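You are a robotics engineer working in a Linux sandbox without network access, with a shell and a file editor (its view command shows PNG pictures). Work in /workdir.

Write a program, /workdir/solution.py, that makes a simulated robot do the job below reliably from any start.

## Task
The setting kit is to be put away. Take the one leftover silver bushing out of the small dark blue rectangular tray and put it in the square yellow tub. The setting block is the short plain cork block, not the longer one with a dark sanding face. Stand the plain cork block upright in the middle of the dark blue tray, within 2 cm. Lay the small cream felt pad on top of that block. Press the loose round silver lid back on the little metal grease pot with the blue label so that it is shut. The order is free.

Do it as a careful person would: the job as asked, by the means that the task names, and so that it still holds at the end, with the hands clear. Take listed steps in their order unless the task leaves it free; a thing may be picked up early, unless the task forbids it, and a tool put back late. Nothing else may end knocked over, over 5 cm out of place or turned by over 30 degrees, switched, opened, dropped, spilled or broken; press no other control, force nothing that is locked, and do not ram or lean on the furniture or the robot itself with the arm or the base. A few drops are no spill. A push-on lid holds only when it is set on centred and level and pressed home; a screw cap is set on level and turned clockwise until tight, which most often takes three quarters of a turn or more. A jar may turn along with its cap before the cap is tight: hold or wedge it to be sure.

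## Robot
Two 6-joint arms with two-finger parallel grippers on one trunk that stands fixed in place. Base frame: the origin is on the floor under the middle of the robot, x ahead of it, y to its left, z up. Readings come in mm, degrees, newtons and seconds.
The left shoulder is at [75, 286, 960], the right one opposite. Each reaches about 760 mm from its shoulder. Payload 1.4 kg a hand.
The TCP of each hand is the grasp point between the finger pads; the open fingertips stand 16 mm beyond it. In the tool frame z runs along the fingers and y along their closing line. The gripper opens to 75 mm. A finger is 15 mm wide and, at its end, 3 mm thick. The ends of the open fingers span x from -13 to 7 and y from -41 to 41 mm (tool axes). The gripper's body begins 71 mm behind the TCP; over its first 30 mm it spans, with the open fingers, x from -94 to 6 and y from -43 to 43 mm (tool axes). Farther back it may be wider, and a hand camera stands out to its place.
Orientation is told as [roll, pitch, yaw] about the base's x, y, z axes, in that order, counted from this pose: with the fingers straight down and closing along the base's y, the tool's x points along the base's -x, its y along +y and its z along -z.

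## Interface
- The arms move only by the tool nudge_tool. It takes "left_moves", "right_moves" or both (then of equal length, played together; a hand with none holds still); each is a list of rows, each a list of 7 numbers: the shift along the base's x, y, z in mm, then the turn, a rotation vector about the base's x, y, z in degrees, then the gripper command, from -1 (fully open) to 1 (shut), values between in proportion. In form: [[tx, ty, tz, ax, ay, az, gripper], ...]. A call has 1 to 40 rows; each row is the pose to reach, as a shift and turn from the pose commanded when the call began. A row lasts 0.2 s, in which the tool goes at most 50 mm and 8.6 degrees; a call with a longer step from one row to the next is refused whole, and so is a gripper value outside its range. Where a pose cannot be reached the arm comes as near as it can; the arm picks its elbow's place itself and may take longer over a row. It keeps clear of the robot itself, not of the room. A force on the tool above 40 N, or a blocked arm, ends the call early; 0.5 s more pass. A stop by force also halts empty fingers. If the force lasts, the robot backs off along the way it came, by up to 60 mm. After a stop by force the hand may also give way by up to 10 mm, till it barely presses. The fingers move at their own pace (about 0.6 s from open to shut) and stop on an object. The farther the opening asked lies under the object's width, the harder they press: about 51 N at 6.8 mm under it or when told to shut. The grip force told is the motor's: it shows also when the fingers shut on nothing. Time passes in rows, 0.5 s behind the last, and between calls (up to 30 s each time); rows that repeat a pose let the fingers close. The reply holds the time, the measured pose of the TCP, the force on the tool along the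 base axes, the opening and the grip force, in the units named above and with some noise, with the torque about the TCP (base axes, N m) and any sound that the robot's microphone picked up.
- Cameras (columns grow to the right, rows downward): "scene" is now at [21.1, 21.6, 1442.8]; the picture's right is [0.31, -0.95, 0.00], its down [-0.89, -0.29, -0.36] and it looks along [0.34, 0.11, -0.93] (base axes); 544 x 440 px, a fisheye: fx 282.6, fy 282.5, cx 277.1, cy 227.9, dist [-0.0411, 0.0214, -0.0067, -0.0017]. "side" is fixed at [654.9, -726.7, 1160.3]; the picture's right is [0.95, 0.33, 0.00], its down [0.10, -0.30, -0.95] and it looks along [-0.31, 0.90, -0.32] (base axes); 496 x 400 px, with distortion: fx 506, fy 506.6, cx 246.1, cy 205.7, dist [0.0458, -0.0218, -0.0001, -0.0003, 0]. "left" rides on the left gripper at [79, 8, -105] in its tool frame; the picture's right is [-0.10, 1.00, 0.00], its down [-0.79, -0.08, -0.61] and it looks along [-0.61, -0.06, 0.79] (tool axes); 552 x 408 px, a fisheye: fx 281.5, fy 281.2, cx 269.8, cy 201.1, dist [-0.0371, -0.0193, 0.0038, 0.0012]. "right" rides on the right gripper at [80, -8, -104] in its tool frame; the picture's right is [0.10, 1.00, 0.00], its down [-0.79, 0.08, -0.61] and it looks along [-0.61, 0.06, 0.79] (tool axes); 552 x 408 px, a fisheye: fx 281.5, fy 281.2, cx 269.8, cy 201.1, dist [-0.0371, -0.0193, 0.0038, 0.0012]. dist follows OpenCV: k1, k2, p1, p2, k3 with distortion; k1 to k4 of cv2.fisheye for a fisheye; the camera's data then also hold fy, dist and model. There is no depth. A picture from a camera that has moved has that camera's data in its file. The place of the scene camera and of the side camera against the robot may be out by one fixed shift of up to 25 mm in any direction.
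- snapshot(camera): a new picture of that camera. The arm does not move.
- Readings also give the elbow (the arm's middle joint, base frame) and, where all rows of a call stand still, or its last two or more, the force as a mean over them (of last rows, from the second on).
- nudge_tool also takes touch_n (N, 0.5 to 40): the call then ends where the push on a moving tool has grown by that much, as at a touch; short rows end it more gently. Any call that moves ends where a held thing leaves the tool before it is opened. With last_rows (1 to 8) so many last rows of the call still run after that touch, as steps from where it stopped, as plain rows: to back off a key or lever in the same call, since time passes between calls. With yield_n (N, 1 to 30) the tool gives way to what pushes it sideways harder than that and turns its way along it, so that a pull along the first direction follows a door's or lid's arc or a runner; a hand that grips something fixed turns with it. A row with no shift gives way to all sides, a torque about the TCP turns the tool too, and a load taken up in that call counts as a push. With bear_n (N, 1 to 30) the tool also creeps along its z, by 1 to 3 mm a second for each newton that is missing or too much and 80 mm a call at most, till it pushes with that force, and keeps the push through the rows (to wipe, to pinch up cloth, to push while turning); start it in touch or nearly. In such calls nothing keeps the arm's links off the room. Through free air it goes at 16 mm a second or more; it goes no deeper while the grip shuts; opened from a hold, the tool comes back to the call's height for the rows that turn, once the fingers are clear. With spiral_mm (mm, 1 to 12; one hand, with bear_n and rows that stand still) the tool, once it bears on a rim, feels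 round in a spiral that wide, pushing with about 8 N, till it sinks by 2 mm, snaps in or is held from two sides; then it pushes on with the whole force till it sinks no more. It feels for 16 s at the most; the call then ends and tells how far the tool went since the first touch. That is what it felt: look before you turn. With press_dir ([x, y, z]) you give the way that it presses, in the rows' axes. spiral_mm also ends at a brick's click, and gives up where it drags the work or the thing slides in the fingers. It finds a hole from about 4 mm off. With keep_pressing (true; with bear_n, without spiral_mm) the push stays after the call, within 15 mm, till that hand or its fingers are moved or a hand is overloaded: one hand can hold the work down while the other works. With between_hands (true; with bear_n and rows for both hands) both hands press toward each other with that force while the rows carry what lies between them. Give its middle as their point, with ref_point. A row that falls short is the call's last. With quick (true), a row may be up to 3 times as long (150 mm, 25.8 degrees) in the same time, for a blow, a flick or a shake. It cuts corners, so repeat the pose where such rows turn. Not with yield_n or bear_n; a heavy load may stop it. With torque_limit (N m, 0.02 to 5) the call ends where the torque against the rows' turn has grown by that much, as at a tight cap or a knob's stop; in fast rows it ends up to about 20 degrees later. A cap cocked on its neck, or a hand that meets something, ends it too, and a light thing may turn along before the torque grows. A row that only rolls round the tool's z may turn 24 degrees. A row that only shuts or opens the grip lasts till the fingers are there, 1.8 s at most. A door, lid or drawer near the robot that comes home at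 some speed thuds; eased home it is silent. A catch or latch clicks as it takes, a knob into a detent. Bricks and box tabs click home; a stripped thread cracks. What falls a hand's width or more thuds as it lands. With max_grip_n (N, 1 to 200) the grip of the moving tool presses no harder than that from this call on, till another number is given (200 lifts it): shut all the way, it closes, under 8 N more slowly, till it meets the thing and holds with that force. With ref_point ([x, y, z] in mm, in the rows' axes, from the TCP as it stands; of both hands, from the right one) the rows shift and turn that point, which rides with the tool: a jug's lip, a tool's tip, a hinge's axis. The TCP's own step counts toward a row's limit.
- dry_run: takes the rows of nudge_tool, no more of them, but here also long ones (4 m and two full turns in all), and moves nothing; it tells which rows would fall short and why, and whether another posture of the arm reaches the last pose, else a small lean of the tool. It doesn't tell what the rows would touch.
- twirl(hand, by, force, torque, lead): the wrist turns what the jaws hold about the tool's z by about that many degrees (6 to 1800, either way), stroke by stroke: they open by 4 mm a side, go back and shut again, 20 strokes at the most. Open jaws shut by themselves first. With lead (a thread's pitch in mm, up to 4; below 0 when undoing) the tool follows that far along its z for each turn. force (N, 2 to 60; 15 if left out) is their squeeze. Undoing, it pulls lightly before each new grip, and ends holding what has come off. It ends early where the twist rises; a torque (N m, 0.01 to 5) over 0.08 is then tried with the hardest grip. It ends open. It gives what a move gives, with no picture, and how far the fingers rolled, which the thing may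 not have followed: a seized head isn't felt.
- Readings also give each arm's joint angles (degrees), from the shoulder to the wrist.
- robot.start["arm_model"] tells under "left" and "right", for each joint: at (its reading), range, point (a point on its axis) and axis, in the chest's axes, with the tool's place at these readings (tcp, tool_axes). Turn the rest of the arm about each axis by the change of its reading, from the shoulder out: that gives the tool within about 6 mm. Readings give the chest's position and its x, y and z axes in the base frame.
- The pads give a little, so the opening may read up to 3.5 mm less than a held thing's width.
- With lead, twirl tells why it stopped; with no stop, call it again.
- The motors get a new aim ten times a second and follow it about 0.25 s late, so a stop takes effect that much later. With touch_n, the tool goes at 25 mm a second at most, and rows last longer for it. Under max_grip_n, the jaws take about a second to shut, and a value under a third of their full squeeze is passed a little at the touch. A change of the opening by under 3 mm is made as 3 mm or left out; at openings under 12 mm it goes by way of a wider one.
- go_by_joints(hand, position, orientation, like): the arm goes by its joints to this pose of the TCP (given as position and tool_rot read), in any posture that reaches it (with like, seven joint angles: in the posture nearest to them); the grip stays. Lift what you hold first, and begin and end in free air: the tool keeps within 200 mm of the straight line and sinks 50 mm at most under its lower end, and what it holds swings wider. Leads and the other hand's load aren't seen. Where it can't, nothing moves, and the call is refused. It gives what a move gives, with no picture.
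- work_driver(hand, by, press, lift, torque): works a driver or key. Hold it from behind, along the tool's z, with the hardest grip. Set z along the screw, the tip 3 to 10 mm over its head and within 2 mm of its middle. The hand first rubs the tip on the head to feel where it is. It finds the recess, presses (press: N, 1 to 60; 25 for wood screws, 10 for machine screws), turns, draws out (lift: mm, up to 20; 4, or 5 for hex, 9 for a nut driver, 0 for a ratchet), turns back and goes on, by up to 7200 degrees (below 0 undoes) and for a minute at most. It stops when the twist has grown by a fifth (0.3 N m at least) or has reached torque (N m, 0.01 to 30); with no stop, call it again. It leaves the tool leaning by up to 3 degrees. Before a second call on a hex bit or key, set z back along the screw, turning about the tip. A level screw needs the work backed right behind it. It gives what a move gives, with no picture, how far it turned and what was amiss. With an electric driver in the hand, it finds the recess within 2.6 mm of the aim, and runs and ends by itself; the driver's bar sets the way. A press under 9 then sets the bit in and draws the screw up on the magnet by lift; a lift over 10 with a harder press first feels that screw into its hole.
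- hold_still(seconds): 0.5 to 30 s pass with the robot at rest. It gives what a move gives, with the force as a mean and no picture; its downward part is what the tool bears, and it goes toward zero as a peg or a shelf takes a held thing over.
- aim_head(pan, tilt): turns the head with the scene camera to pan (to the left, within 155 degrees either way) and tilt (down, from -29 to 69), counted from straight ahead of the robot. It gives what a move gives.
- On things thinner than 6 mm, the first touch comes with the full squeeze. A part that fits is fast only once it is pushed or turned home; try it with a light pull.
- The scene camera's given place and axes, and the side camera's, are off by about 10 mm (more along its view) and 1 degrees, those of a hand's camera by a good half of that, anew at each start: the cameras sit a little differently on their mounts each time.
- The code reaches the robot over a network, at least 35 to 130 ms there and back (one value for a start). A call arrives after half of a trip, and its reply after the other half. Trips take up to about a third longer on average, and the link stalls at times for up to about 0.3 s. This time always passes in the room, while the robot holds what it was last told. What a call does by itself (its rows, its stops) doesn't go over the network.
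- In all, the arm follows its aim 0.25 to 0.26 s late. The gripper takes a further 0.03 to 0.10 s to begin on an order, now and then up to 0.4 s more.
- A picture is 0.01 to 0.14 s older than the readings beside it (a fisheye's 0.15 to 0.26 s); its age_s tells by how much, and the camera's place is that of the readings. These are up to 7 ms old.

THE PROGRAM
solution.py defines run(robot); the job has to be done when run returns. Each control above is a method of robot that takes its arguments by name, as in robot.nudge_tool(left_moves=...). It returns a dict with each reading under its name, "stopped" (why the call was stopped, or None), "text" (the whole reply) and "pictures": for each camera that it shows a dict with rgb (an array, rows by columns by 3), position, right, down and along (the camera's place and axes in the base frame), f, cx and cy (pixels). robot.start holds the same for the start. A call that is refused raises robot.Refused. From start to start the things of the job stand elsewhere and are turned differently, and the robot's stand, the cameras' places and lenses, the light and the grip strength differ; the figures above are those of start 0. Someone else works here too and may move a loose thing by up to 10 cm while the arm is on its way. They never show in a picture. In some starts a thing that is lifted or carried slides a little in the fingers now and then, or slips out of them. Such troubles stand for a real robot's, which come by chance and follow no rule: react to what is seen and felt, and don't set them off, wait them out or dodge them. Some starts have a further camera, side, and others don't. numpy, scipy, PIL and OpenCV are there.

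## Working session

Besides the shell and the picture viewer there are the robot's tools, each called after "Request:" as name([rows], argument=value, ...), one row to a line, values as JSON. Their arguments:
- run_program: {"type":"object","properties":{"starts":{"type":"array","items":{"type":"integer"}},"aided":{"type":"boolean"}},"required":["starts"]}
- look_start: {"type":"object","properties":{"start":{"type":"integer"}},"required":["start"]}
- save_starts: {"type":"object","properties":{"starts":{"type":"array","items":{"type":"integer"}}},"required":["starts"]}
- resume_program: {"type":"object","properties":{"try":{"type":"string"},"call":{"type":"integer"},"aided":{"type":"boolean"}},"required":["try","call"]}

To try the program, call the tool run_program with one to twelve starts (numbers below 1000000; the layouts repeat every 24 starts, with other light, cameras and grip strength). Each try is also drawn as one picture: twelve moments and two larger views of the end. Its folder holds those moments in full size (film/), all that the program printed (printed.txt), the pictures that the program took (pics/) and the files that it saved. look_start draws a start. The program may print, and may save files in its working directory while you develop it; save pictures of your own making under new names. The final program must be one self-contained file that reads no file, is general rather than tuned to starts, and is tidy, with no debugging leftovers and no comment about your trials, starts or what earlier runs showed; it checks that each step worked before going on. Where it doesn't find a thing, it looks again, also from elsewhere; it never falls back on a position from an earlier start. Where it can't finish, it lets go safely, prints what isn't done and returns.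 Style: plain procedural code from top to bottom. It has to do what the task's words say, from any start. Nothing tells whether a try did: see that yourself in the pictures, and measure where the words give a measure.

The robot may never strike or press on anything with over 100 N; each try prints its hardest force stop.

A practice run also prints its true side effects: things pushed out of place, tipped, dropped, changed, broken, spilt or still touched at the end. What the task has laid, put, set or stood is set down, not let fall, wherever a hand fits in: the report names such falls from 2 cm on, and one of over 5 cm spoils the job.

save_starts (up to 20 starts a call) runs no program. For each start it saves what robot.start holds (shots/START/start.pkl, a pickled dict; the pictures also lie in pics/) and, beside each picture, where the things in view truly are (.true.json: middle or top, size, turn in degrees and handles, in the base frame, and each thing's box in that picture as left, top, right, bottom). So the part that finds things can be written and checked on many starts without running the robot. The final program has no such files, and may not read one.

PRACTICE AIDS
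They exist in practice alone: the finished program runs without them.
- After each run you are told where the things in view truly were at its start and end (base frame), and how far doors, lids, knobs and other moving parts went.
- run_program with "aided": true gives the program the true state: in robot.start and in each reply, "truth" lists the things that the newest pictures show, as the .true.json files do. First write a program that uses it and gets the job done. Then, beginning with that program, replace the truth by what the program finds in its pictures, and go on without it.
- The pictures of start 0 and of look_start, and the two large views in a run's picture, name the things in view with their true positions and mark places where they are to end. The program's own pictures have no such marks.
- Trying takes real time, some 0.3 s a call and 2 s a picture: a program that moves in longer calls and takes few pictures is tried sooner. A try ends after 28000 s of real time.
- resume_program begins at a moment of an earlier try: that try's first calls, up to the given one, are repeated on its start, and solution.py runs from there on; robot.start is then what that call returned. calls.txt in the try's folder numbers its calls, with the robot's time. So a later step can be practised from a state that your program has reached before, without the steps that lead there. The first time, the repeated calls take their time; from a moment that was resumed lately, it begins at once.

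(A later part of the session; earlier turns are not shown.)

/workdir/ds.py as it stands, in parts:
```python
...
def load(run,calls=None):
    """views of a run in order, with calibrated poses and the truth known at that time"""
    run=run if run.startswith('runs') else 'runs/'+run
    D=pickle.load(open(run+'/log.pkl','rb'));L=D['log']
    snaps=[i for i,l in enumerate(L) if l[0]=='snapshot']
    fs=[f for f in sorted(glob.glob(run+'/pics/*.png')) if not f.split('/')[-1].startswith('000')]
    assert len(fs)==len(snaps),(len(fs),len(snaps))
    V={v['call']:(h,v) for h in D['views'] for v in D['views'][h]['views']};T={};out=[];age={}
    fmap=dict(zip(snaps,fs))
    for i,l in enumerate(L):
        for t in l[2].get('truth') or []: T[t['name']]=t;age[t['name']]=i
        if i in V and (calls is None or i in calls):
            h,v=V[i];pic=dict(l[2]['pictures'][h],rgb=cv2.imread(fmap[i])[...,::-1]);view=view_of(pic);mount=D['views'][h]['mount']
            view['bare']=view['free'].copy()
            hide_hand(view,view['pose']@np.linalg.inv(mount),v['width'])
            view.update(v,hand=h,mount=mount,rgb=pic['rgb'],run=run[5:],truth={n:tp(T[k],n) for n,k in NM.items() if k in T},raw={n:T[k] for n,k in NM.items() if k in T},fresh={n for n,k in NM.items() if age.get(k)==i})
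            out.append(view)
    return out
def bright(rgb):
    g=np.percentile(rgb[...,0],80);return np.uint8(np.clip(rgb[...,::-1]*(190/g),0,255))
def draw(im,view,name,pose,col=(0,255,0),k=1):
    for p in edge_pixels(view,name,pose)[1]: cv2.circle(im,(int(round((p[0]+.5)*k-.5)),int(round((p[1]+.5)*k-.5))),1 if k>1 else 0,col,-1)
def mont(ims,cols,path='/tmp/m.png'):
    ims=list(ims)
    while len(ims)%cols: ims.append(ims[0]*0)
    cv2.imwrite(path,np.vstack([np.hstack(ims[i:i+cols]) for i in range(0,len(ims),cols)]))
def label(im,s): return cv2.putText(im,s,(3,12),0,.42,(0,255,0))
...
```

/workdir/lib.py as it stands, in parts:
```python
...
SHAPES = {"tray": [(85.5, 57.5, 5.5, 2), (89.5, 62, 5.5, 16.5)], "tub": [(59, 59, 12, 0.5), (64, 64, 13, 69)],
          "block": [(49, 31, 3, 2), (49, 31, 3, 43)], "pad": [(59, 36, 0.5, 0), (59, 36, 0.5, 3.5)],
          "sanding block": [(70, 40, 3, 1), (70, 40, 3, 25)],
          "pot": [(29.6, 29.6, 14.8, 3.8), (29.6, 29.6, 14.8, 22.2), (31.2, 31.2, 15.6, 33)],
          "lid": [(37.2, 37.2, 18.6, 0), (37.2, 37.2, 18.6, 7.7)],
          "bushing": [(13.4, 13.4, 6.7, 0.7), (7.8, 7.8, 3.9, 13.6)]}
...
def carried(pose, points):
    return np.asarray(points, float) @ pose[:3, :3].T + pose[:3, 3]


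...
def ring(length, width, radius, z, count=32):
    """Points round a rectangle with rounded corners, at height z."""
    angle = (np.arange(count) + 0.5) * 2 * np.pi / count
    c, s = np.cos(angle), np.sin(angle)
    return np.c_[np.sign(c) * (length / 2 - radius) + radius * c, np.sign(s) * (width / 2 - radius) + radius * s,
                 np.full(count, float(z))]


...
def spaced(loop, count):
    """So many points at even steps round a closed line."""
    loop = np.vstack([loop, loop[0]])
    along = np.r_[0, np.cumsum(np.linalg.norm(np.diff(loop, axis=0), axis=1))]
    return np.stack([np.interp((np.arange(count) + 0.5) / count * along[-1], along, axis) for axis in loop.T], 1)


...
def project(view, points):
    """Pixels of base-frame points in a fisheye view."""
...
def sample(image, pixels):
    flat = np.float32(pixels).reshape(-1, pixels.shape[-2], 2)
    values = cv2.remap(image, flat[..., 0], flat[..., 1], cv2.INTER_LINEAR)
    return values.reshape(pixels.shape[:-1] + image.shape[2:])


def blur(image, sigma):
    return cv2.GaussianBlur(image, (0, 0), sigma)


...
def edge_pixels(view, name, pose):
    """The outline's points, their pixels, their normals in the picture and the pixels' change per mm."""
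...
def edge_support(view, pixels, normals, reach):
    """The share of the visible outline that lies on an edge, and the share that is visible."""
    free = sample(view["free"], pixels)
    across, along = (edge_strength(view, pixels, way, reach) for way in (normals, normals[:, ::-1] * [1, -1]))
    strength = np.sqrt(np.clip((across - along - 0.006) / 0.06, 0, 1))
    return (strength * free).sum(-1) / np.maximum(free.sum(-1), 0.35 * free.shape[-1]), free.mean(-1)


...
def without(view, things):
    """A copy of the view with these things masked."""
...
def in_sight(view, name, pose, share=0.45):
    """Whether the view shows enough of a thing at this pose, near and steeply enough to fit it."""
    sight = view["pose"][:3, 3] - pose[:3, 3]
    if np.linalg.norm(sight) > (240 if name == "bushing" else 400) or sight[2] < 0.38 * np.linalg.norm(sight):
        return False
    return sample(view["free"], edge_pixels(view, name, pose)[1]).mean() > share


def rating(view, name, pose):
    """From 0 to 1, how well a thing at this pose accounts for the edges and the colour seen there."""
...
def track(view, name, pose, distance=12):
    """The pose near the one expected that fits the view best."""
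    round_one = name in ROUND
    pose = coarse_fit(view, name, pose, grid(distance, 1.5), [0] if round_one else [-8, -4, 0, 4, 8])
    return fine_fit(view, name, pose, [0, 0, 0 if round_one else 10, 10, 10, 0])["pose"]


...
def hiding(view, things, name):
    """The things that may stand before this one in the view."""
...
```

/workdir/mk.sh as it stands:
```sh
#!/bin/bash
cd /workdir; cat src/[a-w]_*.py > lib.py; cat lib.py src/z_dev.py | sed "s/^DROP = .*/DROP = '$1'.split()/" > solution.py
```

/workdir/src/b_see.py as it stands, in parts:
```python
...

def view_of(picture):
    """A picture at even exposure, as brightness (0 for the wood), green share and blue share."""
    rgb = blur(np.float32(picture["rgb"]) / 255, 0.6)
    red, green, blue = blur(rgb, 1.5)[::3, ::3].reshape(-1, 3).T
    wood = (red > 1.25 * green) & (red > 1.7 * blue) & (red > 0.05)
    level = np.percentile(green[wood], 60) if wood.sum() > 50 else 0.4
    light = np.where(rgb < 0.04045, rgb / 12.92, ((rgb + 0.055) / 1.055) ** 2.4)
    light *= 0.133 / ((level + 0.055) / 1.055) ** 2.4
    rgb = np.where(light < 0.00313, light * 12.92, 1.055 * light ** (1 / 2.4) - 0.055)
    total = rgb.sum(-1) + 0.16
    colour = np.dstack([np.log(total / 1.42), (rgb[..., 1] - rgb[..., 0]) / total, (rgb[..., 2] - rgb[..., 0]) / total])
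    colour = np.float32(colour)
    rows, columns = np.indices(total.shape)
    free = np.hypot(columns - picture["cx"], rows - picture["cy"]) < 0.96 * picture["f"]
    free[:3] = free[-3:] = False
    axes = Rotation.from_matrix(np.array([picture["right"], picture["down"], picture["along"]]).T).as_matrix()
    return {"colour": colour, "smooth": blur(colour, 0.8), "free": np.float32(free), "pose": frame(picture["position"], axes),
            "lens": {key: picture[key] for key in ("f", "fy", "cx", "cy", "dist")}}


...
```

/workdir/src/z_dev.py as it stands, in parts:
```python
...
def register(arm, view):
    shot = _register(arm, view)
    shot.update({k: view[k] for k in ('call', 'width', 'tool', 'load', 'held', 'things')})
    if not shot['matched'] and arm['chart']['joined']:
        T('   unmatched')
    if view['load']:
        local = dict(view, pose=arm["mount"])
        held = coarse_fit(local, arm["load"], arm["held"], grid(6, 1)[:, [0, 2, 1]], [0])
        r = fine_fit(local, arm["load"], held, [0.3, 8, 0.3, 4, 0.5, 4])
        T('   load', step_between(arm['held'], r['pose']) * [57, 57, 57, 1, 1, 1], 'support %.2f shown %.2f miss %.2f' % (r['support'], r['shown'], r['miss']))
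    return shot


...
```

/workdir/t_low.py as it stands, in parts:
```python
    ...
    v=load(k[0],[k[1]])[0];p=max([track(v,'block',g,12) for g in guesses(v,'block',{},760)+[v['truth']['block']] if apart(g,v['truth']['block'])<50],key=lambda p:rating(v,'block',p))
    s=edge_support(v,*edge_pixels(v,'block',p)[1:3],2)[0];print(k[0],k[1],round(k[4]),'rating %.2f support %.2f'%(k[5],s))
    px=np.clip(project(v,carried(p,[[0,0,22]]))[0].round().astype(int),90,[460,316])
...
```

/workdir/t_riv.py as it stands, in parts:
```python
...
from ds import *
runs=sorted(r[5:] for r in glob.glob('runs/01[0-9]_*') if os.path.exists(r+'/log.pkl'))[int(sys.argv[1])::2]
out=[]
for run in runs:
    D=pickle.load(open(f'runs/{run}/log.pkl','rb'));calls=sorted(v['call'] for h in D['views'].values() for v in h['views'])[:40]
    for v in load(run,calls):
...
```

Request:
run_program(starts=[36,37,39,40,41,42,43,44,45], aided=true)

```text
start 36: the program ran to its end; ended at 417 s after 197 calls; force stops 0; side effects: none; picture: runs/016_start36/film.png
truly, at the start (base frame, mm): tuner bushing middle [488.0, 22.0, 775.0], turned 105.0 degrees; parts tub middle [640.0, -116.0, 795.0], turned 164.0 degrees; plain cork block middle [421.0, -203.0, 782.0], turned 150.0 degrees; bit tray middle [483.0, 34.0, 769.0], turned 43.0 degrees; felt pad middle [505.0, -130.0, 762.0], turned -45.0 degrees; grease pot middle [363.0, 128.0, 776.0], turned 32.0 degrees; lid middle [470.0, 230.0, 765.0], turned -90.0 degrees; guitar pick middle [633.0, 434.0, 761.0], turned -40.0 degrees
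truly, at the end (base frame, mm): tuner bushing middle [653.0, -133.0, 769.0], turned -178.0 degrees; parts tub middle [639.0, -117.0, 795.0], turned 164.0 degrees; plain cork block middle [482.0, 34.0, 790.0], turned 135.0 degrees; bit tray middle [485.0, 34.0, 769.0], turned 43.0 degrees; felt pad middle [478.0, 30.0, 815.0], turned 35.0 degrees; grease pot middle [362.0, 128.0, 776.0], turned 32.0 degrees; lid middle [362.0, 128.0, 792.0], turned -107.0 degrees; guitar pick middle [633.0, 434.0, 761.0], turned -40.0 degrees; guitar pick middle [631.0, 308.0, 761.0], turned 60.0 degrees; guitar pick middle [648.0, 491.0, 761.0], turned -90.0 degrees; guitar pick middle [659.0, 378.0, 761.0], turned 10.0 degrees; cross screwdriver middle [650.0, -560.0, 775.0], turned -82.0 degrees; sanding block middle [670.0, -330.0, 773.0], turned -20.0 degrees
truly, parts that move: amp tone knob turns from 0 (shut) to 300 (open) degrees: 150 at the start, 150 to 150 on the way, 150 at the end; amp volume knob turns from 0 (shut) to 300 (open) degrees: 0 at the start, 0 to 0 on the way, 0 at the end; amp gain knob turns from 0 (shut) to 300 (open) degrees: 90 at the start, 90 to 90 on the way, 90 at the end
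heard snap 56; round bushing True 62; take failed pad 137; round pad True 147; take failed pad 147; round pad True 156; take failed pad 156; round pad True 165; take failed pad 165; calls 198 pictures 47 cpu 44 MB 313 snap 1

start 37: the program ran to its end; ended at 315 s after 147 calls; force stops 0; side effects: none; picture: runs/016_start37/film.png
truly, at the start (base frame, mm): tuner bushing middle [519.0, -115.0, 775.0], turned 63.0 degrees; parts tub middle [630.0, -182.0, 795.0], turned -69.0 degrees; plain cork block middle [404.0, -303.0, 782.0], turned 48.0 degrees; bit tray middle [523.0, -103.0, 769.0], turned 1.0 degrees; felt pad middle [498.0, -194.0, 762.0], turned -24.0 degrees; grease pot middle [541.0, 148.0, 776.0], turned -7.0 degrees; lid middle [470.0, 180.0, 765.0], turned -90.0 degrees
truly, at the end (base frame, mm): tuner bushing middle [638.0, -184.0, 771.0], turned 1.0 degrees; parts tub middle [630.0, -182.0, 795.0], turned -69.0 degrees; plain cork block middle [524.0, -104.0, 790.0], turned 89.0 degrees; bit tray middle [523.0, -103.0, 769.0], turned 1.0 degrees; felt pad middle [524.0, -103.0, 815.0], turned 2.0 degrees; grease pot middle [540.0, 147.0, 776.0], turned -6.0 degrees; lid middle [540.0, 147.0, 792.0], turned -91.0 degrees; guitar pick middle [633.0, 384.0, 761.0], turned -40.0 degrees; guitar pick middle [648.0, 441.0, 761.0], turned -90.0 degrees; guitar pick middle [631.0, 258.0, 761.0], turned 60.0 degrees; sanding block middle [670.0, -380.0, 773.0], turned -20.0 degrees; guitar pick middle [659.0, 328.0, 761.0], turned 10.0 degrees
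truly, parts that move: amp volume knob turns from 0 (shut) to 300 (open) degrees: 0 at the start, 0 to 0 on the way, 0 at the end; amp tone knob turns from 0 (shut) to 300 (open) degrees: 150 at the start, 150 to 150 on the way, 150 at the end
heard snap 52; take failed pad 118; calls 148 pictures 36 cpu 36 MB 310 snap 1

start 39: the program ran to its end; ended at 627 s after 324 calls; force stops 0; side effects: none; picture: runs/016_start39/film.png
truly, at the start (base frame, mm): tuner bushing middle [385.0, -37.0, 775.0], turned 124.0 degrees; parts tub middle [624.0, -259.0, 795.0], turned -2.0 degrees; plain cork block middle [425.0, -307.0, 782.0], turned -37.0 degrees; bit tray middle [376.0, -28.0, 769.0], turned 62.0 degrees; felt pad middle [560.0, -116.0, 762.0], turned -124.0 degrees; grease pot middle [528.0, 187.0, 776.0], turned 31.0 degrees; lid middle [470.0, 180.0, 765.0], turned -90.0 degrees; guitar pick middle [631.0, 258.0, 761.0], turned 60.0 degrees; guitar pick middle [633.0, 384.0, 761.0], turned -40.0 degrees; guitar pick middle [659.0, 328.0, 761.0], turned 10.0 degrees
truly, at the end (base frame, mm): tuner bushing middle [644.0, -249.0, 769.0], turned 103.0 degrees; parts tub middle [624.0, -259.0, 795.0], turned -2.0 degrees; plain cork block middle [375.0, -30.0, 790.0], turned -29.0 degrees; bit tray middle [376.0, -28.0, 769.0], turned 62.0 degrees; felt pad middle [560.0, -116.0, 762.0], turned -124.0 degrees; grease pot middle [527.0, 187.0, 776.0], turned 30.0 degrees; lid middle [527.0, 187.0, 792.0], turned -92.0 degrees; guitar pick middle [633.0, 384.0, 761.0], turned -40.0 degrees; guitar pick middle [648.0, 441.0, 761.0], turned -90.0 degrees; guitar pick middle [631.0, 258.0, 761.0], turned 60.0 degrees; sanding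 block middle [670.0, -380.0, 773.0], turned -20.0 degrees; guitar pick middle [659.0, 328.0, 761.0], turned 10.0 degrees
heard snap 97; round bushing True 104; round pad True 158; take failed pad 158; round pad True 167; take failed pad 167; round pad True 174; take failed pad 174; round pad True 182; take failed pad 182; round pad True 191; take failed pad 191; round pad True 199; take failed pad 199; round pad True 208; take failed pad 208; round pad True 216; take failed pad 216; round pad True 224; take failed pad 224; round pad True 233; take failed pad 233; round pad True 242; take failed pad 242; round pad True 250; take failed pad 250; round pad True 259; take failed pad 259; round pad True 267; take failed pad 267; round pad True 276; take failed pad 276; round pad True 285; take failed pad 285; round pad True 295; take failed pad 295; round pad True 304; take failed pad 304; round pad True 316; take failed pad 316; round pad True 324; take failed pad 324; not done: the pad is not in its place at the block
calls 325 pictures 105 cpu 81 MB 426 snap 1

start 40: the program ran to its end; ended at 302 s after 142 calls; force stops 0; side effects: none; picture: runs/016_start40/film.png
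truly, at the start (base frame, mm): tuner bushing middle [300.0, 28.0, 775.0], turned -164.0 degrees; parts tub middle [567.0, -163.0, 795.0], turned 152.0 degrees; plain cork block middle [348.0, -158.0, 782.0], turned -8.0 degrees; bit tray middle [289.0, 22.0, 769.0], turned 134.0 degrees; felt pad middle [417.0, -156.0, 762.0], turned 179.0 degrees; grease pot middle [512.0, 60.0, 776.0], turned -72.0 degrees; lid middle [420.0, 230.0, 765.0], turned -90.0 degrees
truly, at the end (base frame, mm): tuner bushing middle [565.0, -165.0, 771.0], turned 122.0 degrees; parts tub middle [566.0, -163.0, 795.0], turned 151.0 degrees; plain cork block middle [287.0, 21.0, 790.0], turned 44.0 degrees; bit tray middle [289.0, 22.0, 769.0], turned 134.0 degrees; felt pad middle [286.0, 24.0, 815.0], turned -40.0 degrees; grease pot middle [512.0, 61.0, 776.0], turned -72.0 degrees; guitar pick middle [583.0, 434.0, 761.0], turned -40.0 degrees; guitar pick middle [581.0, 308.0, 761.0], turned 60.0 degrees; guitar pick middle [609.0, 378.0, 761.0], turned 10.0 degrees; guitar pick middle [598.0, 491.0, 761.0], turned -90.0 degrees; sanding block middle [620.0, -330.0, 773.0], turned -20.0 degrees; cross screwdriver middle [600.0, -560.0, 775.0], turned -82.0 degrees; flat screwdriver middle [655.0, -560.0, 775.0], turned -86.0 degrees; guitar jack plug middle [680.0, 428.0, 767.0], turned 177.0 degrees; lid middle [512.0, 61.0, 792.0], turned -108.0 degrees
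truly, parts that move: amp volume knob turns from 0 (shut) to 300 (open) degrees: 0 at the start, 0 to 0 on the way, 0 at the end
heard snap 58; round bushing True 64; calls 143 pictures 35 cpu 36 MB 312 snap 1

start 41: the program ran to its end; ended at 282 s after 134 calls; force stops 0; side effects: none; picture: runs/016_start41/film.png
truly, at the start (base frame, mm): tuner bushing middle [413.0, -104.0, 775.0], turned -117.0 degrees; parts tub middle [542.0, -207.0, 795.0], turned -101.0 degrees; plain cork block middle [395.0, -288.0, 782.0], turned -162.0 degrees; bit tray middle [409.0, -116.0, 769.0], turned -179.0 degrees; felt pad middle [361.0, -208.0, 762.0], turned -58.0 degrees; grease pot middle [481.0, 160.0, 776.0], turned -167.0 degrees; lid middle [420.0, 180.0, 765.0], turned -90.0 degrees; guitar pick middle [581.0, 258.0, 761.0], turned 60.0 degrees; guitar pick middle [583.0, 384.0, 761.0], turned -40.0 degrees; guitar pick middle [609.0, 328.0, 761.0], turned 10.0 degrees; guitar pick middle [598.0, 441.0, 761.0], turned -90.0 degrees; sanding block middle [620.0, -380.0, 773.0], turned -20.0 degrees
truly, at the end (base frame, mm): tuner bushing middle [550.0, -206.0, 769.0], turned 94.0 degrees; parts tub middle [542.0, -207.0, 795.0], turned -101.0 degrees; plain cork block middle [410.0, -116.0, 790.0], turned -90.0 degrees; bit tray middle [409.0, -116.0, 769.0], turned -179.0 degrees; felt pad middle [408.0, -115.0, 815.0], turned 6.0 degrees; grease pot middle [482.0, 160.0, 776.0], turned -166.0 degrees; lid middle [482.0, 160.0, 792.0], turned -92.0 degrees; guitar pick middle [583.0, 384.0, 761.0], turned -40.0 degrees; guitar pick middle [598.0, 441.0, 761.0], turned -90.0 degrees; sanding block middle [620.0, -380.0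, 773.0], turned -20.0 degrees; guitar pick middle [581.0, 258.0, 761.0], turned 60.0 degrees; guitar pick middle [609.0, 328.0, 761.0], turned 10.0 degrees; cross screwdriver middle [600.0, -610.0, 775.0], turned -82.0 degrees; guitar jack plug middle [680.0, 378.0, 767.0], turned 177.0 degrees
heard snap 58; calls 135 pictures 34 cpu 35 MB 310 snap 1

start 42: the program ran to its end; ended at 295 s after 143 calls; force stops 0; side effects: none; picture: runs/016_start42/film.png
truly, at the start (base frame, mm): tuner bushing middle [477.0, -67.0, 775.0], turned -21.0 degrees; parts tub middle [618.0, -236.0, 795.0], turned 106.0 degrees; plain cork block middle [363.0, -207.0, 782.0], turned -124.0 degrees; bit tray middle [489.0, -69.0, 769.0], turned -83.0 degrees; felt pad middle [562.0, -346.0, 762.0], turned 170.0 degrees; grease pot middle [401.0, 113.0, 776.0], turned 133.0 degrees; lid middle [470.0, 130.0, 765.0], turned -90.0 degrees; guitar pick middle [633.0, 334.0, 761.0], turned -40.0 degrees; guitar pick middle [631.0, 208.0, 761.0], turned 60.0 degrees; guitar pick middle [659.0, 278.0, 761.0], turned 10.0 degrees; guitar pick middle [648.0, 391.0, 761.0], turned -90.0 degrees
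truly, at the end (base frame, mm): tuner bushing middle [613.0, -246.0, 769.0], turned -34.0 degrees; parts tub middle [618.0, -236.0, 795.0], turned 106.0 degrees; plain cork block middle [487.0, -69.0, 790.0], turned -174.0 degrees; bit tray middle [489.0, -69.0, 769.0], turned -83.0 degrees; felt pad middle [488.0, -71.0, 815.0], turned -87.0 degrees; grease pot middle [403.0, 112.0, 776.0], turned 133.0 degrees; lid middle [403.0, 112.0, 792.0], turned -105.0 degrees; guitar pick middle [633.0, 334.0, 761.0], turned -40.0 degrees; guitar pick middle [648.0, 391.0, 761.0], turned -90.0 degrees; sanding block middle [670.0, -430.0, 773.0], turned -20.0 degrees; guitar pick middle [631.0, 208.0, 761.0], turned 60.0 degrees; guitar pick middle [659.0, 278.0, 761.0], turned 10.0 degrees
truly, parts that move: guitar bass knob turns from 0 (shut) to 300 (open) degrees: 300 at the start, 300 to 300 on the way, 300 at the end; amp volume knob turns from 0 (shut) to 300 (open) degrees: 0 at the start, 0 to 0 on the way, 0 at the end; amp tone knob turns from 0 (shut) to 300 (open) degrees: 150 at the start, 150 to 150 on the way, 150 at the end; amp power switch turns from -24 (shut) to 24 (open) degrees: -24 at the start, -24 to -24 on the way, -24 at the end
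heard snap 58; round bushing True 65; calls 144 pictures 35 cpu 34 MB 312 snap 1

start 43: the program ran to its end; ended at 293 s after 140 calls; force stops 0; side effects: none; picture: runs/016_start43/film.png
truly, at the start (base frame, mm): tuner bushing middle [400.0, -72.0, 775.0], turned -41.0 degrees; parts tub middle [596.0, -259.0, 795.0], turned -74.0 degrees; plain cork block middle [329.0, -159.0, 782.0], turned -21.0 degrees; bit tray middle [411.0, -78.0, 769.0], turned -103.0 degrees; felt pad middle [476.0, -247.0, 762.0], turned -52.0 degrees; grease pot middle [459.0, 26.0, 776.0], turned 162.0 degrees; lid middle [470.0, 180.0, 765.0], turned -90.0 degrees
truly, at the end (base frame, mm): tuner bushing middle [598.0, -258.0, 771.0], turned -12.0 degrees; parts tub middle [596.0, -259.0, 795.0], turned -74.0 degrees; plain cork block middle [410.0, -78.0, 790.0], turned -12.0 degrees; bit tray middle [411.0, -78.0, 769.0], turned -103.0 degrees; felt pad middle [408.0, -78.0, 815.0], turned 83.0 degrees; grease pot middle [457.0, 26.0, 776.0], turned 162.0 degrees; guitar pick middle [633.0, 384.0, 761.0], turned -40.0 degrees; guitar pick middle [648.0, 441.0, 761.0], turned -90.0 degrees; guitar pick middle [631.0, 258.0, 761.0], turned 60.0 degrees; guitar pick middle [659.0, 328.0, 761.0], turned 10.0 degrees; sanding block middle [670.0, -380.0, 773.0], turned -20.0 degrees; lid middle [457.0, 26.0, 792.0], turned -107.0 degrees
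heard snap 54; calls 141 pictures 34 cpu 30 MB 311 snap 1

start 44: the program ran to its end; ended at 318 s after 150 calls; force stops 0; side effects: none; picture: runs/016_start44/film.png
truly, at the start (base frame, mm): tuner bushing middle [523.0, -86.0, 775.0], turned 76.0 degrees; parts tub middle [564.0, -222.0, 795.0], turned 39.0 degrees; plain cork block middle [366.0, -293.0, 782.0], turned -119.0 degrees; bit tray middle [524.0, -73.0, 769.0], turned 14.0 degrees; felt pad middle [541.0, -348.0, 762.0], turned 46.0 degrees; grease pot middle [486.0, 76.0, 776.0], turned -7.0 degrees; lid middle [470.0, 130.0, 765.0], turned -90.0 degrees; guitar pick middle [633.0, 334.0, 761.0], turned -40.0 degrees; guitar pick middle [631.0, 208.0, 761.0], turned 60.0 degrees; guitar pick middle [659.0, 278.0, 761.0], turned 10.0 degrees; guitar pick middle [648.0, 391.0, 761.0], turned -90.0 degrees
truly, at the end (base frame, mm): tuner bushing middle [561.0, -226.0, 771.0], turned 26.0 degrees; parts tub middle [564.0, -222.0, 795.0], turned 39.0 degrees; plain cork block middle [524.0, -72.0, 790.0], turned -72.0 degrees; bit tray middle [524.0, -73.0, 769.0], turned 15.0 degrees; felt pad middle [526.0, -71.0, 815.0], turned 25.0 degrees; grease pot middle [485.0, 76.0, 776.0], turned -7.0 degrees; guitar pick middle [633.0, 334.0, 761.0], turned -40.0 degrees; lid middle [485.0, 76.0, 792.0], turned -75.0 degrees; sanding block middle [670.0, -430.0, 773.0], turned -20.0 degrees; guitar pick middle [659.0, 278.0, 761.0], turned 10.0 degrees; guitar pick middle [631.0, 208.0, 761.0], turned 60.0 degrees
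truly, parts that move: guitar bass knob turns from 0 (shut) to 300 (open) degrees: 300 at the start, 300 to 300 on the way, 300 at the end
heard snap 58; round bushing True 66; calls 151 pictures 35 cpu 38 MB 312 snap 1

start 45: the program ran to its end; ended at 312 s after 148 calls; force stops 0; side effects: none; picture: runs/016_start45/film.png
truly, at the start (base frame, mm): tuner bushing middle [363.0, -52.0, 775.0], turned -13.0 degrees; parts tub middle [612.0, -176.0, 795.0], turned -12.0 degrees; plain cork block middle [475.0, -248.0, 782.0], turned -58.0 degrees; bit tray middle [376.0, -53.0, 769.0], turned -75.0 degrees; felt pad middle [451.0, -164.0, 762.0], turned -83.0 degrees; grease pot middle [465.0, 124.0, 776.0], turned 157.0 degrees; lid middle [470.0, 180.0, 765.0], turned -90.0 degrees; guitar pick middle [631.0, 258.0, 761.0], turned 60.0 degrees; guitar pick middle [633.0, 384.0, 761.0], turned -40.0 degrees; guitar pick middle [659.0, 328.0, 761.0], turned 10.0 degrees
truly, at the end (base frame, mm): tuner bushing middle [609.0, -178.0, 769.0], turned -85.0 degrees; parts tub middle [612.0, -176.0, 795.0], turned -12.0 degrees; plain cork block middle [377.0, -54.0, 790.0], turned 6.0 degrees; bit tray middle [376.0, -53.0, 769.0], turned -75.0 degrees; felt pad middle [377.0, -55.0, 815.0], turned -78.0 degrees; grease pot middle [463.0, 124.0, 776.0], turned 157.0 degrees; lid middle [463.0, 124.0, 792.0], turned -43.0 degrees; guitar pick middle [633.0, 384.0, 761.0], turned -40.0 degrees; guitar pick middle [648.0, 441.0, 761.0], turned -90.0 degrees; guitar pick middle [631.0, 258.0, 761.0], turned 60.0 degrees; guitar pick middle [659.0, 328.0, 761.0], turned 10.0 degrees; sanding block middle [670.0, -380.0, 773.0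], turned -20.0 degrees
truly, parts that move: amp tone knob turns from 0 (shut) to 300 (open) degrees: 150 at the start, 150 to 150 on the way, 150 at the end
heard snap 61; put failed bushing 87; calls 149 pictures 35 cpu 39 MB 311 snap 1
```

```bash
cd /workdir; export OMP_NUM_THREADS=1; grep -v "reach\|press\|grip\|load" runs/016_start39/trace.txt | cut -c1-200 | head -50;echo; grep -v "reach\|press\|grip\|load" runs/016_start36/trace.txt | cut -c1-200 | tail -32
```

```text
  29    look ('pad',) ['block', 'tub'] 
  31    look ('pad',) ['block', 'tub'] {'tub': array([-1.4,  2. ,  0. ])}
  33    look ('pad',) ['block', 'tub'] 
  35    look ('pad',) ['lid', 'tub'] 
  37    look ('pad',) ['tray'] 
  39    look ('pad',) ['lid', 'tray'] 
  41    look ('pad',) ['block', 'tray'] 
  43    look ('pad',) ['block', 'tray'] 
  45    look ('pad',) ['tub'] 
  48    look ('pad',) ['tray'] 
  50    look ('pad',) ['tray'] 
  52    look ('pad',) ['tray'] 
  55    look ('pad',) ['lid', 'tray'] 
  57    look ('pad',) ['lid', 'pot'] 
  59    look ('pad',) ['lid', 'pot'] 
  61    look ('pad',) ['lid', 'pad', 'pot', 'tray'] 
  61 TAKE lid left
  64    look ('lid',) ['lid', 'pot', 'tray'] 
  66    look ('lid',) ['lid', 'pot', 'tray'] 
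  76    look () ['lid', 'pot'] 
  77 PUT lid
  80    look ('pot',) ['pad', 'pot'] 
  82    look () ['pot'] 
 100 LEFT lid True
 100 ROUND bushing [378.  -29.3 760. ]
 103    look ('bushing',) ['bushing', 'lid', 'pad', 'tray'] {'lid': array([-0.4, -2.6, -0. ])}
 103 TAKE bushing right
 106    look ('bushing',) ['block', 'bushing', 'lid', 'pad', 'tray'] {'block': array([ 2.4, -2.9, -0. ])}
 109    look ('bushing',) ['bushing', 'pad', 'tray'] 
 113    look () ['tray'] 
 114 PUT bushing
 118    look ('tub',) ['pad', 'tub'] 
 120    look () ['pad', 'tub'] 
 124 LEFT bushing True
 124 TAKE block right
 128    look ('block',) ['block', 'pad'] 
 131    look ('block',) ['block'] 
 135    look () ['block'] 
 136 PUT block
 140    look ('tray',) ['pad', 'tray'] 
 143    look () ['pad', 'tray'] 
 149    look ('block',) ['block', 'pad', 'tray'] 
 149 LEFT block True
 149 TAKE pad right
 152    look ('pad',) ['pad'] 
 154    look ('pad',) [] 
 154 ROUND pad [ 561.7 -117.7  760. ]
 157    look ('pad',) ['pad', 'tub'] 
 157 TAKE pad right
 161    look ('pad',) ['pad'] 

 114 PUT block
 118    look ('tray',) ['lid', 'tray', 'tub'] {'tray': array([ 3.1, -1.2,  0. ])}
 124    look () ['lid', 'tray', 'tub'] 
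 130    look ('block',) ['block', 'lid', 'tray', 'tub'] 
 130 LEFT block True
 130 TAKE pad right
 134    look ('pad',) ['pad', 'tub'] 
 136    look ('pad',) ['pad'] {'pad': array([17.3, 71.6,  0. ])}
 136 TAKE pad right
 140    look ('pad',) ['block', 'pad', 'tray', 'tub'] 
 142    look ('pad',) ['tray'] {'tray': array([ 1.9, -3.2,  0. ])}
 142 ROUND pad [524.  -57.5 760. ]
 146    look ('pad',) ['block', 'pad', 'tray', 'tub'] {'tray': array([-0.8,  2.5,  0. ])}
 146 TAKE pad right
 149    look ('pad',) ['block', 'pad', 'tray', 'tub'] 
 151    look ('pad',) ['tray'] {'tray': array([ 0.9, -2. ,  0. ])}
 151 ROUND pad [524.4 -57.6 760. ]
 155    look ('pad',) ['block', 'pad', 'tray', 'tub'] {'tray': array([-0.5,  2.1, -0. ])}
 155 TAKE pad right
 158    look ('pad',) ['block', 'pad', 'tray', 'tub'] 
 160    look ('pad',) ['tray'] {'tray': array([ 1.1, -2.6,  0. ])}
 160 ROUND pad [524.5 -57.6 760. ]
 164    look ('pad',) ['block', 'pad', 'tray', 'tub'] {'tray': array([-0.8,  2.9, -0. ])}
 164 TAKE pad left
 169    look ('pad',) ['pad', 'tub'] 
 172    look ('pad',) ['block', 'pad'] 
 179    look () [] 
 180 PUT pad
 184    look ('block',) ['block', 'lid', 'tray', 'tub'] 
 190    look () ['block', 'lid', 'tray', 'tub'] 
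 196    look ('pad',) ['lid', 'pad', 'tray', 'tub'] {'pad': array([-6.3, -4.4,  0. ])}
 196 LEFT pad True
```

```bash
cd /workdir; export OMP_NUM_THREADS=1; cat > t_one.py <<'E'
import sys,lib
from ds import *
name=sys.argv[1];ims=[]
for a in sys.argv[2:]:
    run,c=a.split(':');v=load(run,[int(c)])[0];th=dict(v['things']);im=bright(v['rgb'])
    p0=th.get(name,v['truth'][name]);th[name]=p0;u=without(v,hiding(v,th,name));p=track(u,name,p0);draw(im,v,name,p)
    px=project(v,carried(p,np.vstack([spaced(ring(*SHAPES[name][-1]),20)*[.6,.6,1]])));col=sample(v['smooth'],px);col[:,1]-=.55*col[:,2]
    print(a,'in sight',in_sight(u,name,p),'rating %.2f'%rating(u,name,p),'support %.2f shown %.2f'%edge_support(u,*edge_pixels(u,name,p)[1:3],2),'colour',np.median(col,0).round(3).tolist(),'hiding',list(hiding(v,th,name)))
    im[u['free']==0]//=2;ims.append(label(im,a))
mont(ims,3)
E
python t_one.py pad 016_start39:{5,7,9,152,154} 016_start36:142
```

```text
016_start39:5 in sight True rating 0.61 support 0.92 shown 0.62 colour [0.5090000033378601, 0.04500000178813934, -0.0560000017285347] hiding []
016_start39:7 in sight True rating 0.60 support 0.99 shown 1.00 colour [0.531000018119812, 0.0430000014603138, -0.052000001072883606] hiding []
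016_start39:9 in sight True rating 0.63 support 1.00 shown 1.00 colour [0.503000020980835, 0.041999999433755875, -0.052000001072883606] hiding []
016_start39:152 in sight True rating 0.56 support 1.00 shown 1.00 colour [0.4480000138282776, 0.04100000113248825, -0.04600000008940697] hiding ['tub']
016_start39:154 in sight True rating 0.36 support 0.66 shown 1.00 colour [0.26899999380111694, 0.0430000014603138, -0.04100000113248825] hiding ['tub']
016_start36:142 in sight True rating 0.46 support 0.46 shown 1.00 colour [0.3370000123977661, 0.028999999165534973, -0.11999999731779099] hiding []
```

View /tmp/m.png

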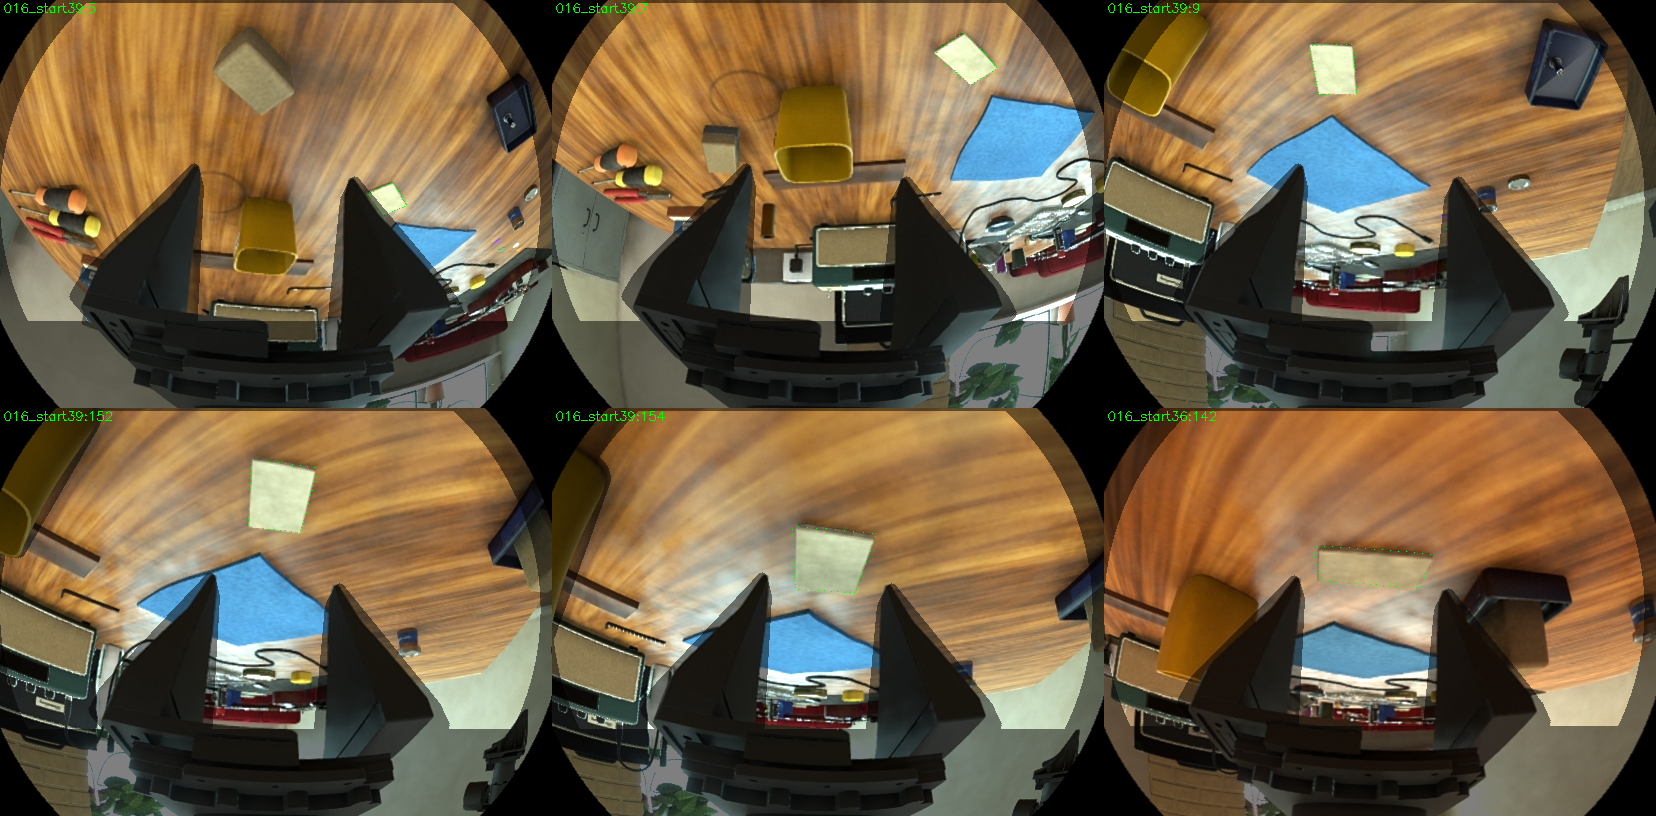

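```bash
cd /workdir; export OMP_NUM_THREADS=1; cat > t_cast.py <<'E'
import sys,lib,time
from ds import *
runs=sorted(r[5:] for r in glob.glob('runs/01[0-9]_*') if os.path.exists(r+'/log.pkl'))[int(sys.argv[1])::2]
out=[]
lin=lambda x:np.where(x<.04045,x/12.92,((x+.055)/1.055)**2.4)
for run in runs:
    D=pickle.load(open(f'runs/{run}/log.pkl','rb'));calls=sorted(v['call'] for h in D['views'].values() for v in h['views'])[:36]
    for v in load(run,calls):
        T=v['truth'];rgb=blur(np.float32(v['rgb'])/255,1.5);r,g,b=rgb[::3,::3].reshape(-1,3).T
        w=(r>1.15*g)&(r>1.4*b)&(r>.05)&(v['free'][::3,::3].ravel()>0);L=lin(rgb[::3,::3].reshape(-1,3)[w]);lg,lb=np.log(L[:,1]/L[:,0]),np.log(L[:,2]/L[:,0]+1e-4)
        st=np.r_[np.percentile(lg,[15,30,50]),np.percentile(lb,[15,30,50])];C={}
        for n in('pad','block','tub','tray','lid','pot'):
            if n in v['fresh'] and n!=v.get('load') and abs(T[n][2,3]-760)<1.5 and in_sight(v,n,T[n],.8):
                p=track(v,n,T[n],15)
                if edge_support(v,*edge_pixels(v,n,p)[1:3],2)[0]>.8:
                    pts=spaced(ring(*SHAPES[n][-1]),20)*[.6,.6,1]
                    px=project(v,carried(p,pts));c=np.median(lin(sample(rgb,px)),0);s=np.median(sample(v['smooth'],px),0)
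                    C[n]=np.r_[np.log(c[1]/c[0]),np.log(c[2]/c[0]+1e-4),s[0],s[1]-.55*s[2],s[2]]
        out.append((run,v['hand'],v['call'],st,C))
pickle.dump(out,open(f'/tmp/cast{sys.argv[1]}.pkl','wb'))
E
time (python t_cast.py 0 & python t_cast.py 1; wait)
cat > t_cast2.py <<'E'
import pickle,numpy as np,collections
np.set_printoptions(precision=3,suppress=True,linewidth=200)
K=sum([pickle.load(open(f'/tmp/cast{i}.pkl','rb')) for i in(0,1)],[])
G=collections.defaultdict(list)
for k in K: G[k[:2]].append(k)
W={g:np.median([k[3] for k in G[g][:6]],0) for g in G}
print('wood between cams',np.mean(list(W.values()),0),np.std(list(W.values()),0),'within',np.std([k[3]-W[k[:2]] for k in K],0))
for n in('pad','block','tub','tray','lid'):
    R=[k for k in K if n in k[4]];Y=np.array([k[4][n] for k in R]);print(n,len(R),'mean',Y.mean(0),'std',Y.std(0),'blue range',np.percentile(Y[:,4],[0,1,99,100]),'green',np.percentile(Y[:,3],[0,1,99,100]))
    for lab,X in(('view',np.array([k[3] for k in R])),('cam',np.array([W[k[:2]] for k in R]))):
        for q in range(3):
            A=np.c_[X[:,q],X[:,3+q],np.ones(len(X))];c=np.linalg.lstsq(A,Y,rcond=None)[0];print('   ',lab,q,'res',(Y-A@c).std(0),'coef',c[:2,:2].ravel())
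E
python t_cast2.py
```

```text
wood between cams [-1.135 -1.071 -0.985 -2.725 -2.53  -2.209] [0.067 0.067 0.069 0.146 0.139 0.137] within [0.036 0.04  0.065 0.179 0.166 0.213]
pad 552 mean [-0.229 -0.946  0.533  0.034 -0.126] std [0.09  0.148 0.088 0.005 0.02 ] blue range [-0.174 -0.17  -0.053 -0.051] green [0.022 0.023 0.052 0.056]
    view 0 res [0.056 0.084 0.084 0.004 0.011] coef [ 0.892  1.3   -0.043  0.053]
    view 1 res [0.056 0.086 0.083 0.004 0.011] coef [ 0.939  1.367 -0.077  0.002]
    view 2 res [0.059 0.095 0.078 0.004 0.013] coef [ 1.077  1.688 -0.192 -0.263]
    cam 0 res [0.054 0.079 0.081 0.004 0.01 ] coef [0.77  1.1   0.061 0.241]
    cam 1 res [0.055 0.081 0.082 0.004 0.011] coef [0.784 1.135 0.05  0.216]
    cam 2 res [0.056 0.084 0.082 0.004 0.011] coef [ 0.966  1.366 -0.073  0.045]
block 303 mean [-0.512 -1.457  0.077  0.025 -0.193] std [0.086 0.155 0.128 0.005 0.02 ] blue range [-0.239 -0.232 -0.122 -0.116] green [0.008 0.013 0.038 0.041]
    view 0 res [0.032 0.093 0.125 0.003 0.011] coef [ 1.206  1.698 -0.171 -0.157]
    view 1 res [0.032 0.094 0.12  0.003 0.011] coef [ 1.251  1.905 -0.214 -0.309]
    view 2 res [0.043 0.099 0.11  0.003 0.012] coef [ 1.354  2.298 -0.348 -0.638]
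    cam 0 res [0.026 0.081 0.125 0.003 0.009] coef [ 1.014  1.535 -0.029  0.02 ]
    cam 1 res [0.027 0.083 0.124 0.003 0.01 ] coef [ 1.081  1.7   -0.072 -0.086]
    cam 2 res [0.033 0.089 0.127 0.003 0.01 ] coef [ 1.23   1.802 -0.193 -0.203]
tub 349 mean [-0.943 -5.459 -0.546  0.081 -0.476] std [0.085 0.549 0.134 0.011 0.019] blue range [-0.515 -0.51  -0.423 -0.413] green [0.049 0.056 0.124 0.135]
    view 0 res [0.052 0.541 0.129 0.007 0.017] coef [ 0.948  1.226 -0.051 -0.565]
    view 1 res [0.048 0.531 0.117 0.007 0.015] coef [ 1.355  3.203 -0.262 -1.475]
    view 2 res [0.049 0.52  0.112 0.008 0.014] coef [ 1.304  3.435 -0.261 -1.242]
    cam 0 res [0.041 0.534 0.127 0.007 0.016] coef [ 0.997 -1.072  0.008  1.463]
    cam 1 res [0.043 0.534 0.127 0.007 0.016] coef [ 1.155 -1.229 -0.097  1.521]
    cam 2 res [0.044 0.534 0.127 0.007 0.016] coef [ 1.344 -0.083 -0.218  0.884]
tray 724 mean [-0.185 -0.19  -0.682 -0.014 -0.026] std [0.194 0.532 0.267 0.021 0.073] blue range [-0.25  -0.201  0.071  0.125] green [-0.058 -0.05   0.033  0.037]
    view 0 res [0.187 0.53  0.265 0.021 0.072] coef [ 0.925  0.07  -0.18   0.225]
    view 1 res [0.188 0.531 0.265 0.02  0.073] coef [ 0.855  0.02  -0.156  0.166]
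    view 2 res [0.186 0.528 0.264 0.02  0.072] coef [ 1.265  1.494 -0.442 -0.711]
    cam 0 res [0.179 0.49  0.253 0.018 0.066] coef [ 0.638 -1.788  0.214  2.045]
    cam 1 res [0.179 0.496 0.254 0.018 0.067] coef [ 0.621 -1.836  0.216  2.011]
    cam 2 res [0.182 0.513 0.26  0.02  0.07 ] coef [ 0.589 -1.453  0.161  1.532]
lid 304 mean [-0.147 -0.559 -0.     0.02  -0.075] std [0.165 0.298 0.259 0.005 0.04 ] blue range [-0.166 -0.154  0.011  0.043] green [0.001 0.005 0.03  0.036]
    view 0 res [0.128 0.247 0.231 0.005 0.032] coef [ 2.363  3.819 -0.743 -1.206]
    view 1 res [0.121 0.232 0.229 0.005 0.031] coef [ 2.497  4.178 -0.735 -1.254]
    view 2 res [0.132 0.249 0.243 0.005 0.033] coef [ 2.035  3.099 -0.444 -0.554]
    cam 0 res [0.14  0.263 0.228 0.005 0.035] coef [ 2.387  3.809 -0.949 -1.558]
    cam 1 res [0.139 0.262 0.229 0.005 0.035] coef [ 2.431  3.888 -0.975 -1.601]
    cam 2 res [0.146 0.276 0.249 0.004 0.037] coef [ 2.286  3.341 -0.835 -1.177]
real	0m57.658s
user	1m50.255s
sys	0m1.083s
```

```bash
cd /workdir; export OMP_NUM_THREADS=1; python - <<'E'
s=open('src/b_see.py').read()
i=s.index('def view_of(');j=s.index('    rgb = np.where(light < 0.00313')
s=s[:i]+'''def view_of(picture):
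    """A picture as brightness (0 for the wood), green share and blue share, with exposure and cast set by the wood."""
    rgb = blur(np.float32(picture["rgb"]) / 255, 0.6)
    light = np.where(rgb < 0.04045, rgb / 12.92, ((rgb + 0.055) / 1.055) ** 2.4)
    red, green, blue = blur(light, 1.5)[::3, ::3].reshape(-1, 3).T
    wood = (red > 1.6 * green) & (red < 5 * green) & (red > 3 * blue) & (red > 0.004)
    if wood.sum() > 500:
        cast = np.percentile(green[wood] / red[wood], 20) / 0.33
        light *= 0.133 / np.percentile(green[wood], 60) * cast ** np.float32([0.9, 0, -0.5])
'''+s[j:]
open('src/b_see.py','w').write(s)
E
./mk.sh; time (python t_cast.py 0 & python t_cast.py 1; wait); python t_cast2.py | grep -v "^  ";python t_one.py pad 016_start39:{5,7,9,152,154} 016_start36:142
```

```text
wood between cams [-1.135 -1.071 -0.985 -2.725 -2.53  -2.209] [0.067 0.067 0.069 0.146 0.139 0.137] within [0.036 0.04  0.065 0.179 0.166 0.213]
pad 552 mean [-0.229 -0.946  0.517  0.035 -0.124] std [0.09  0.148 0.087 0.004 0.011] blue range [-0.155 -0.147 -0.086 -0.073] green [0.025 0.028 0.056 0.059]
block 303 mean [-0.512 -1.457  0.064  0.025 -0.193] std [0.086 0.155 0.128 0.003 0.011] blue range [-0.221 -0.216 -0.165 -0.16 ] green [0.018 0.019 0.03  0.031]
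tub 350 mean [-0.943 -5.459 -0.566  0.081 -0.473] std [0.087 0.549 0.137 0.007 0.018] blue range [-0.51  -0.505 -0.429 -0.414] green [0.057 0.063 0.102 0.108]
tray 725 mean [-0.186 -0.192 -0.696 -0.015 -0.029] std [0.196 0.535 0.268 0.021 0.073] blue range [-0.261 -0.207  0.052  0.06 ] green [-0.057 -0.05   0.032  0.036]
lid 304 mean [-0.147 -0.559 -0.013  0.02  -0.075] std [0.165 0.298 0.26  0.005 0.035] blue range [-0.151 -0.136 -0.001  0.019] green [0.001 0.005 0.03  0.031]
016_start39:5 in sight True rating 0.93 support 0.93 shown 0.62 colour [0.5230000019073486, 0.03500000014901161, -0.10999999940395355] hiding []
016_start39:7 in sight True rating 0.99 support 0.99 shown 1.00 colour [0.5410000085830688, 0.03500000014901161, -0.10199999809265137] hiding []
016_start39:9 in sight True rating 1.00 support 1.00 shown 1.00 colour [0.5189999938011169, 0.028999999165534973, -0.12399999797344208] hiding []
016_start39:152 in sight True rating 1.00 support 1.00 shown 1.00 colour [0.4690000116825104, 0.02800000086426735, -0.11999999731779099] hiding ['tub']
016_start39:154 in sight True rating 0.66 support 0.66 shown 1.00 colour [0.2919999957084656, 0.03099999949336052, -0.1120000034570694] hiding ['tub']
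016_start36:142 in sight True rating 0.46 support 0.46 shown 1.00 colour [0.3240000009536743, 0.029999999329447746, -0.11900000274181366] hiding []
real	0m59.087s
user	1m53.380s
sys	0m0.815s
```

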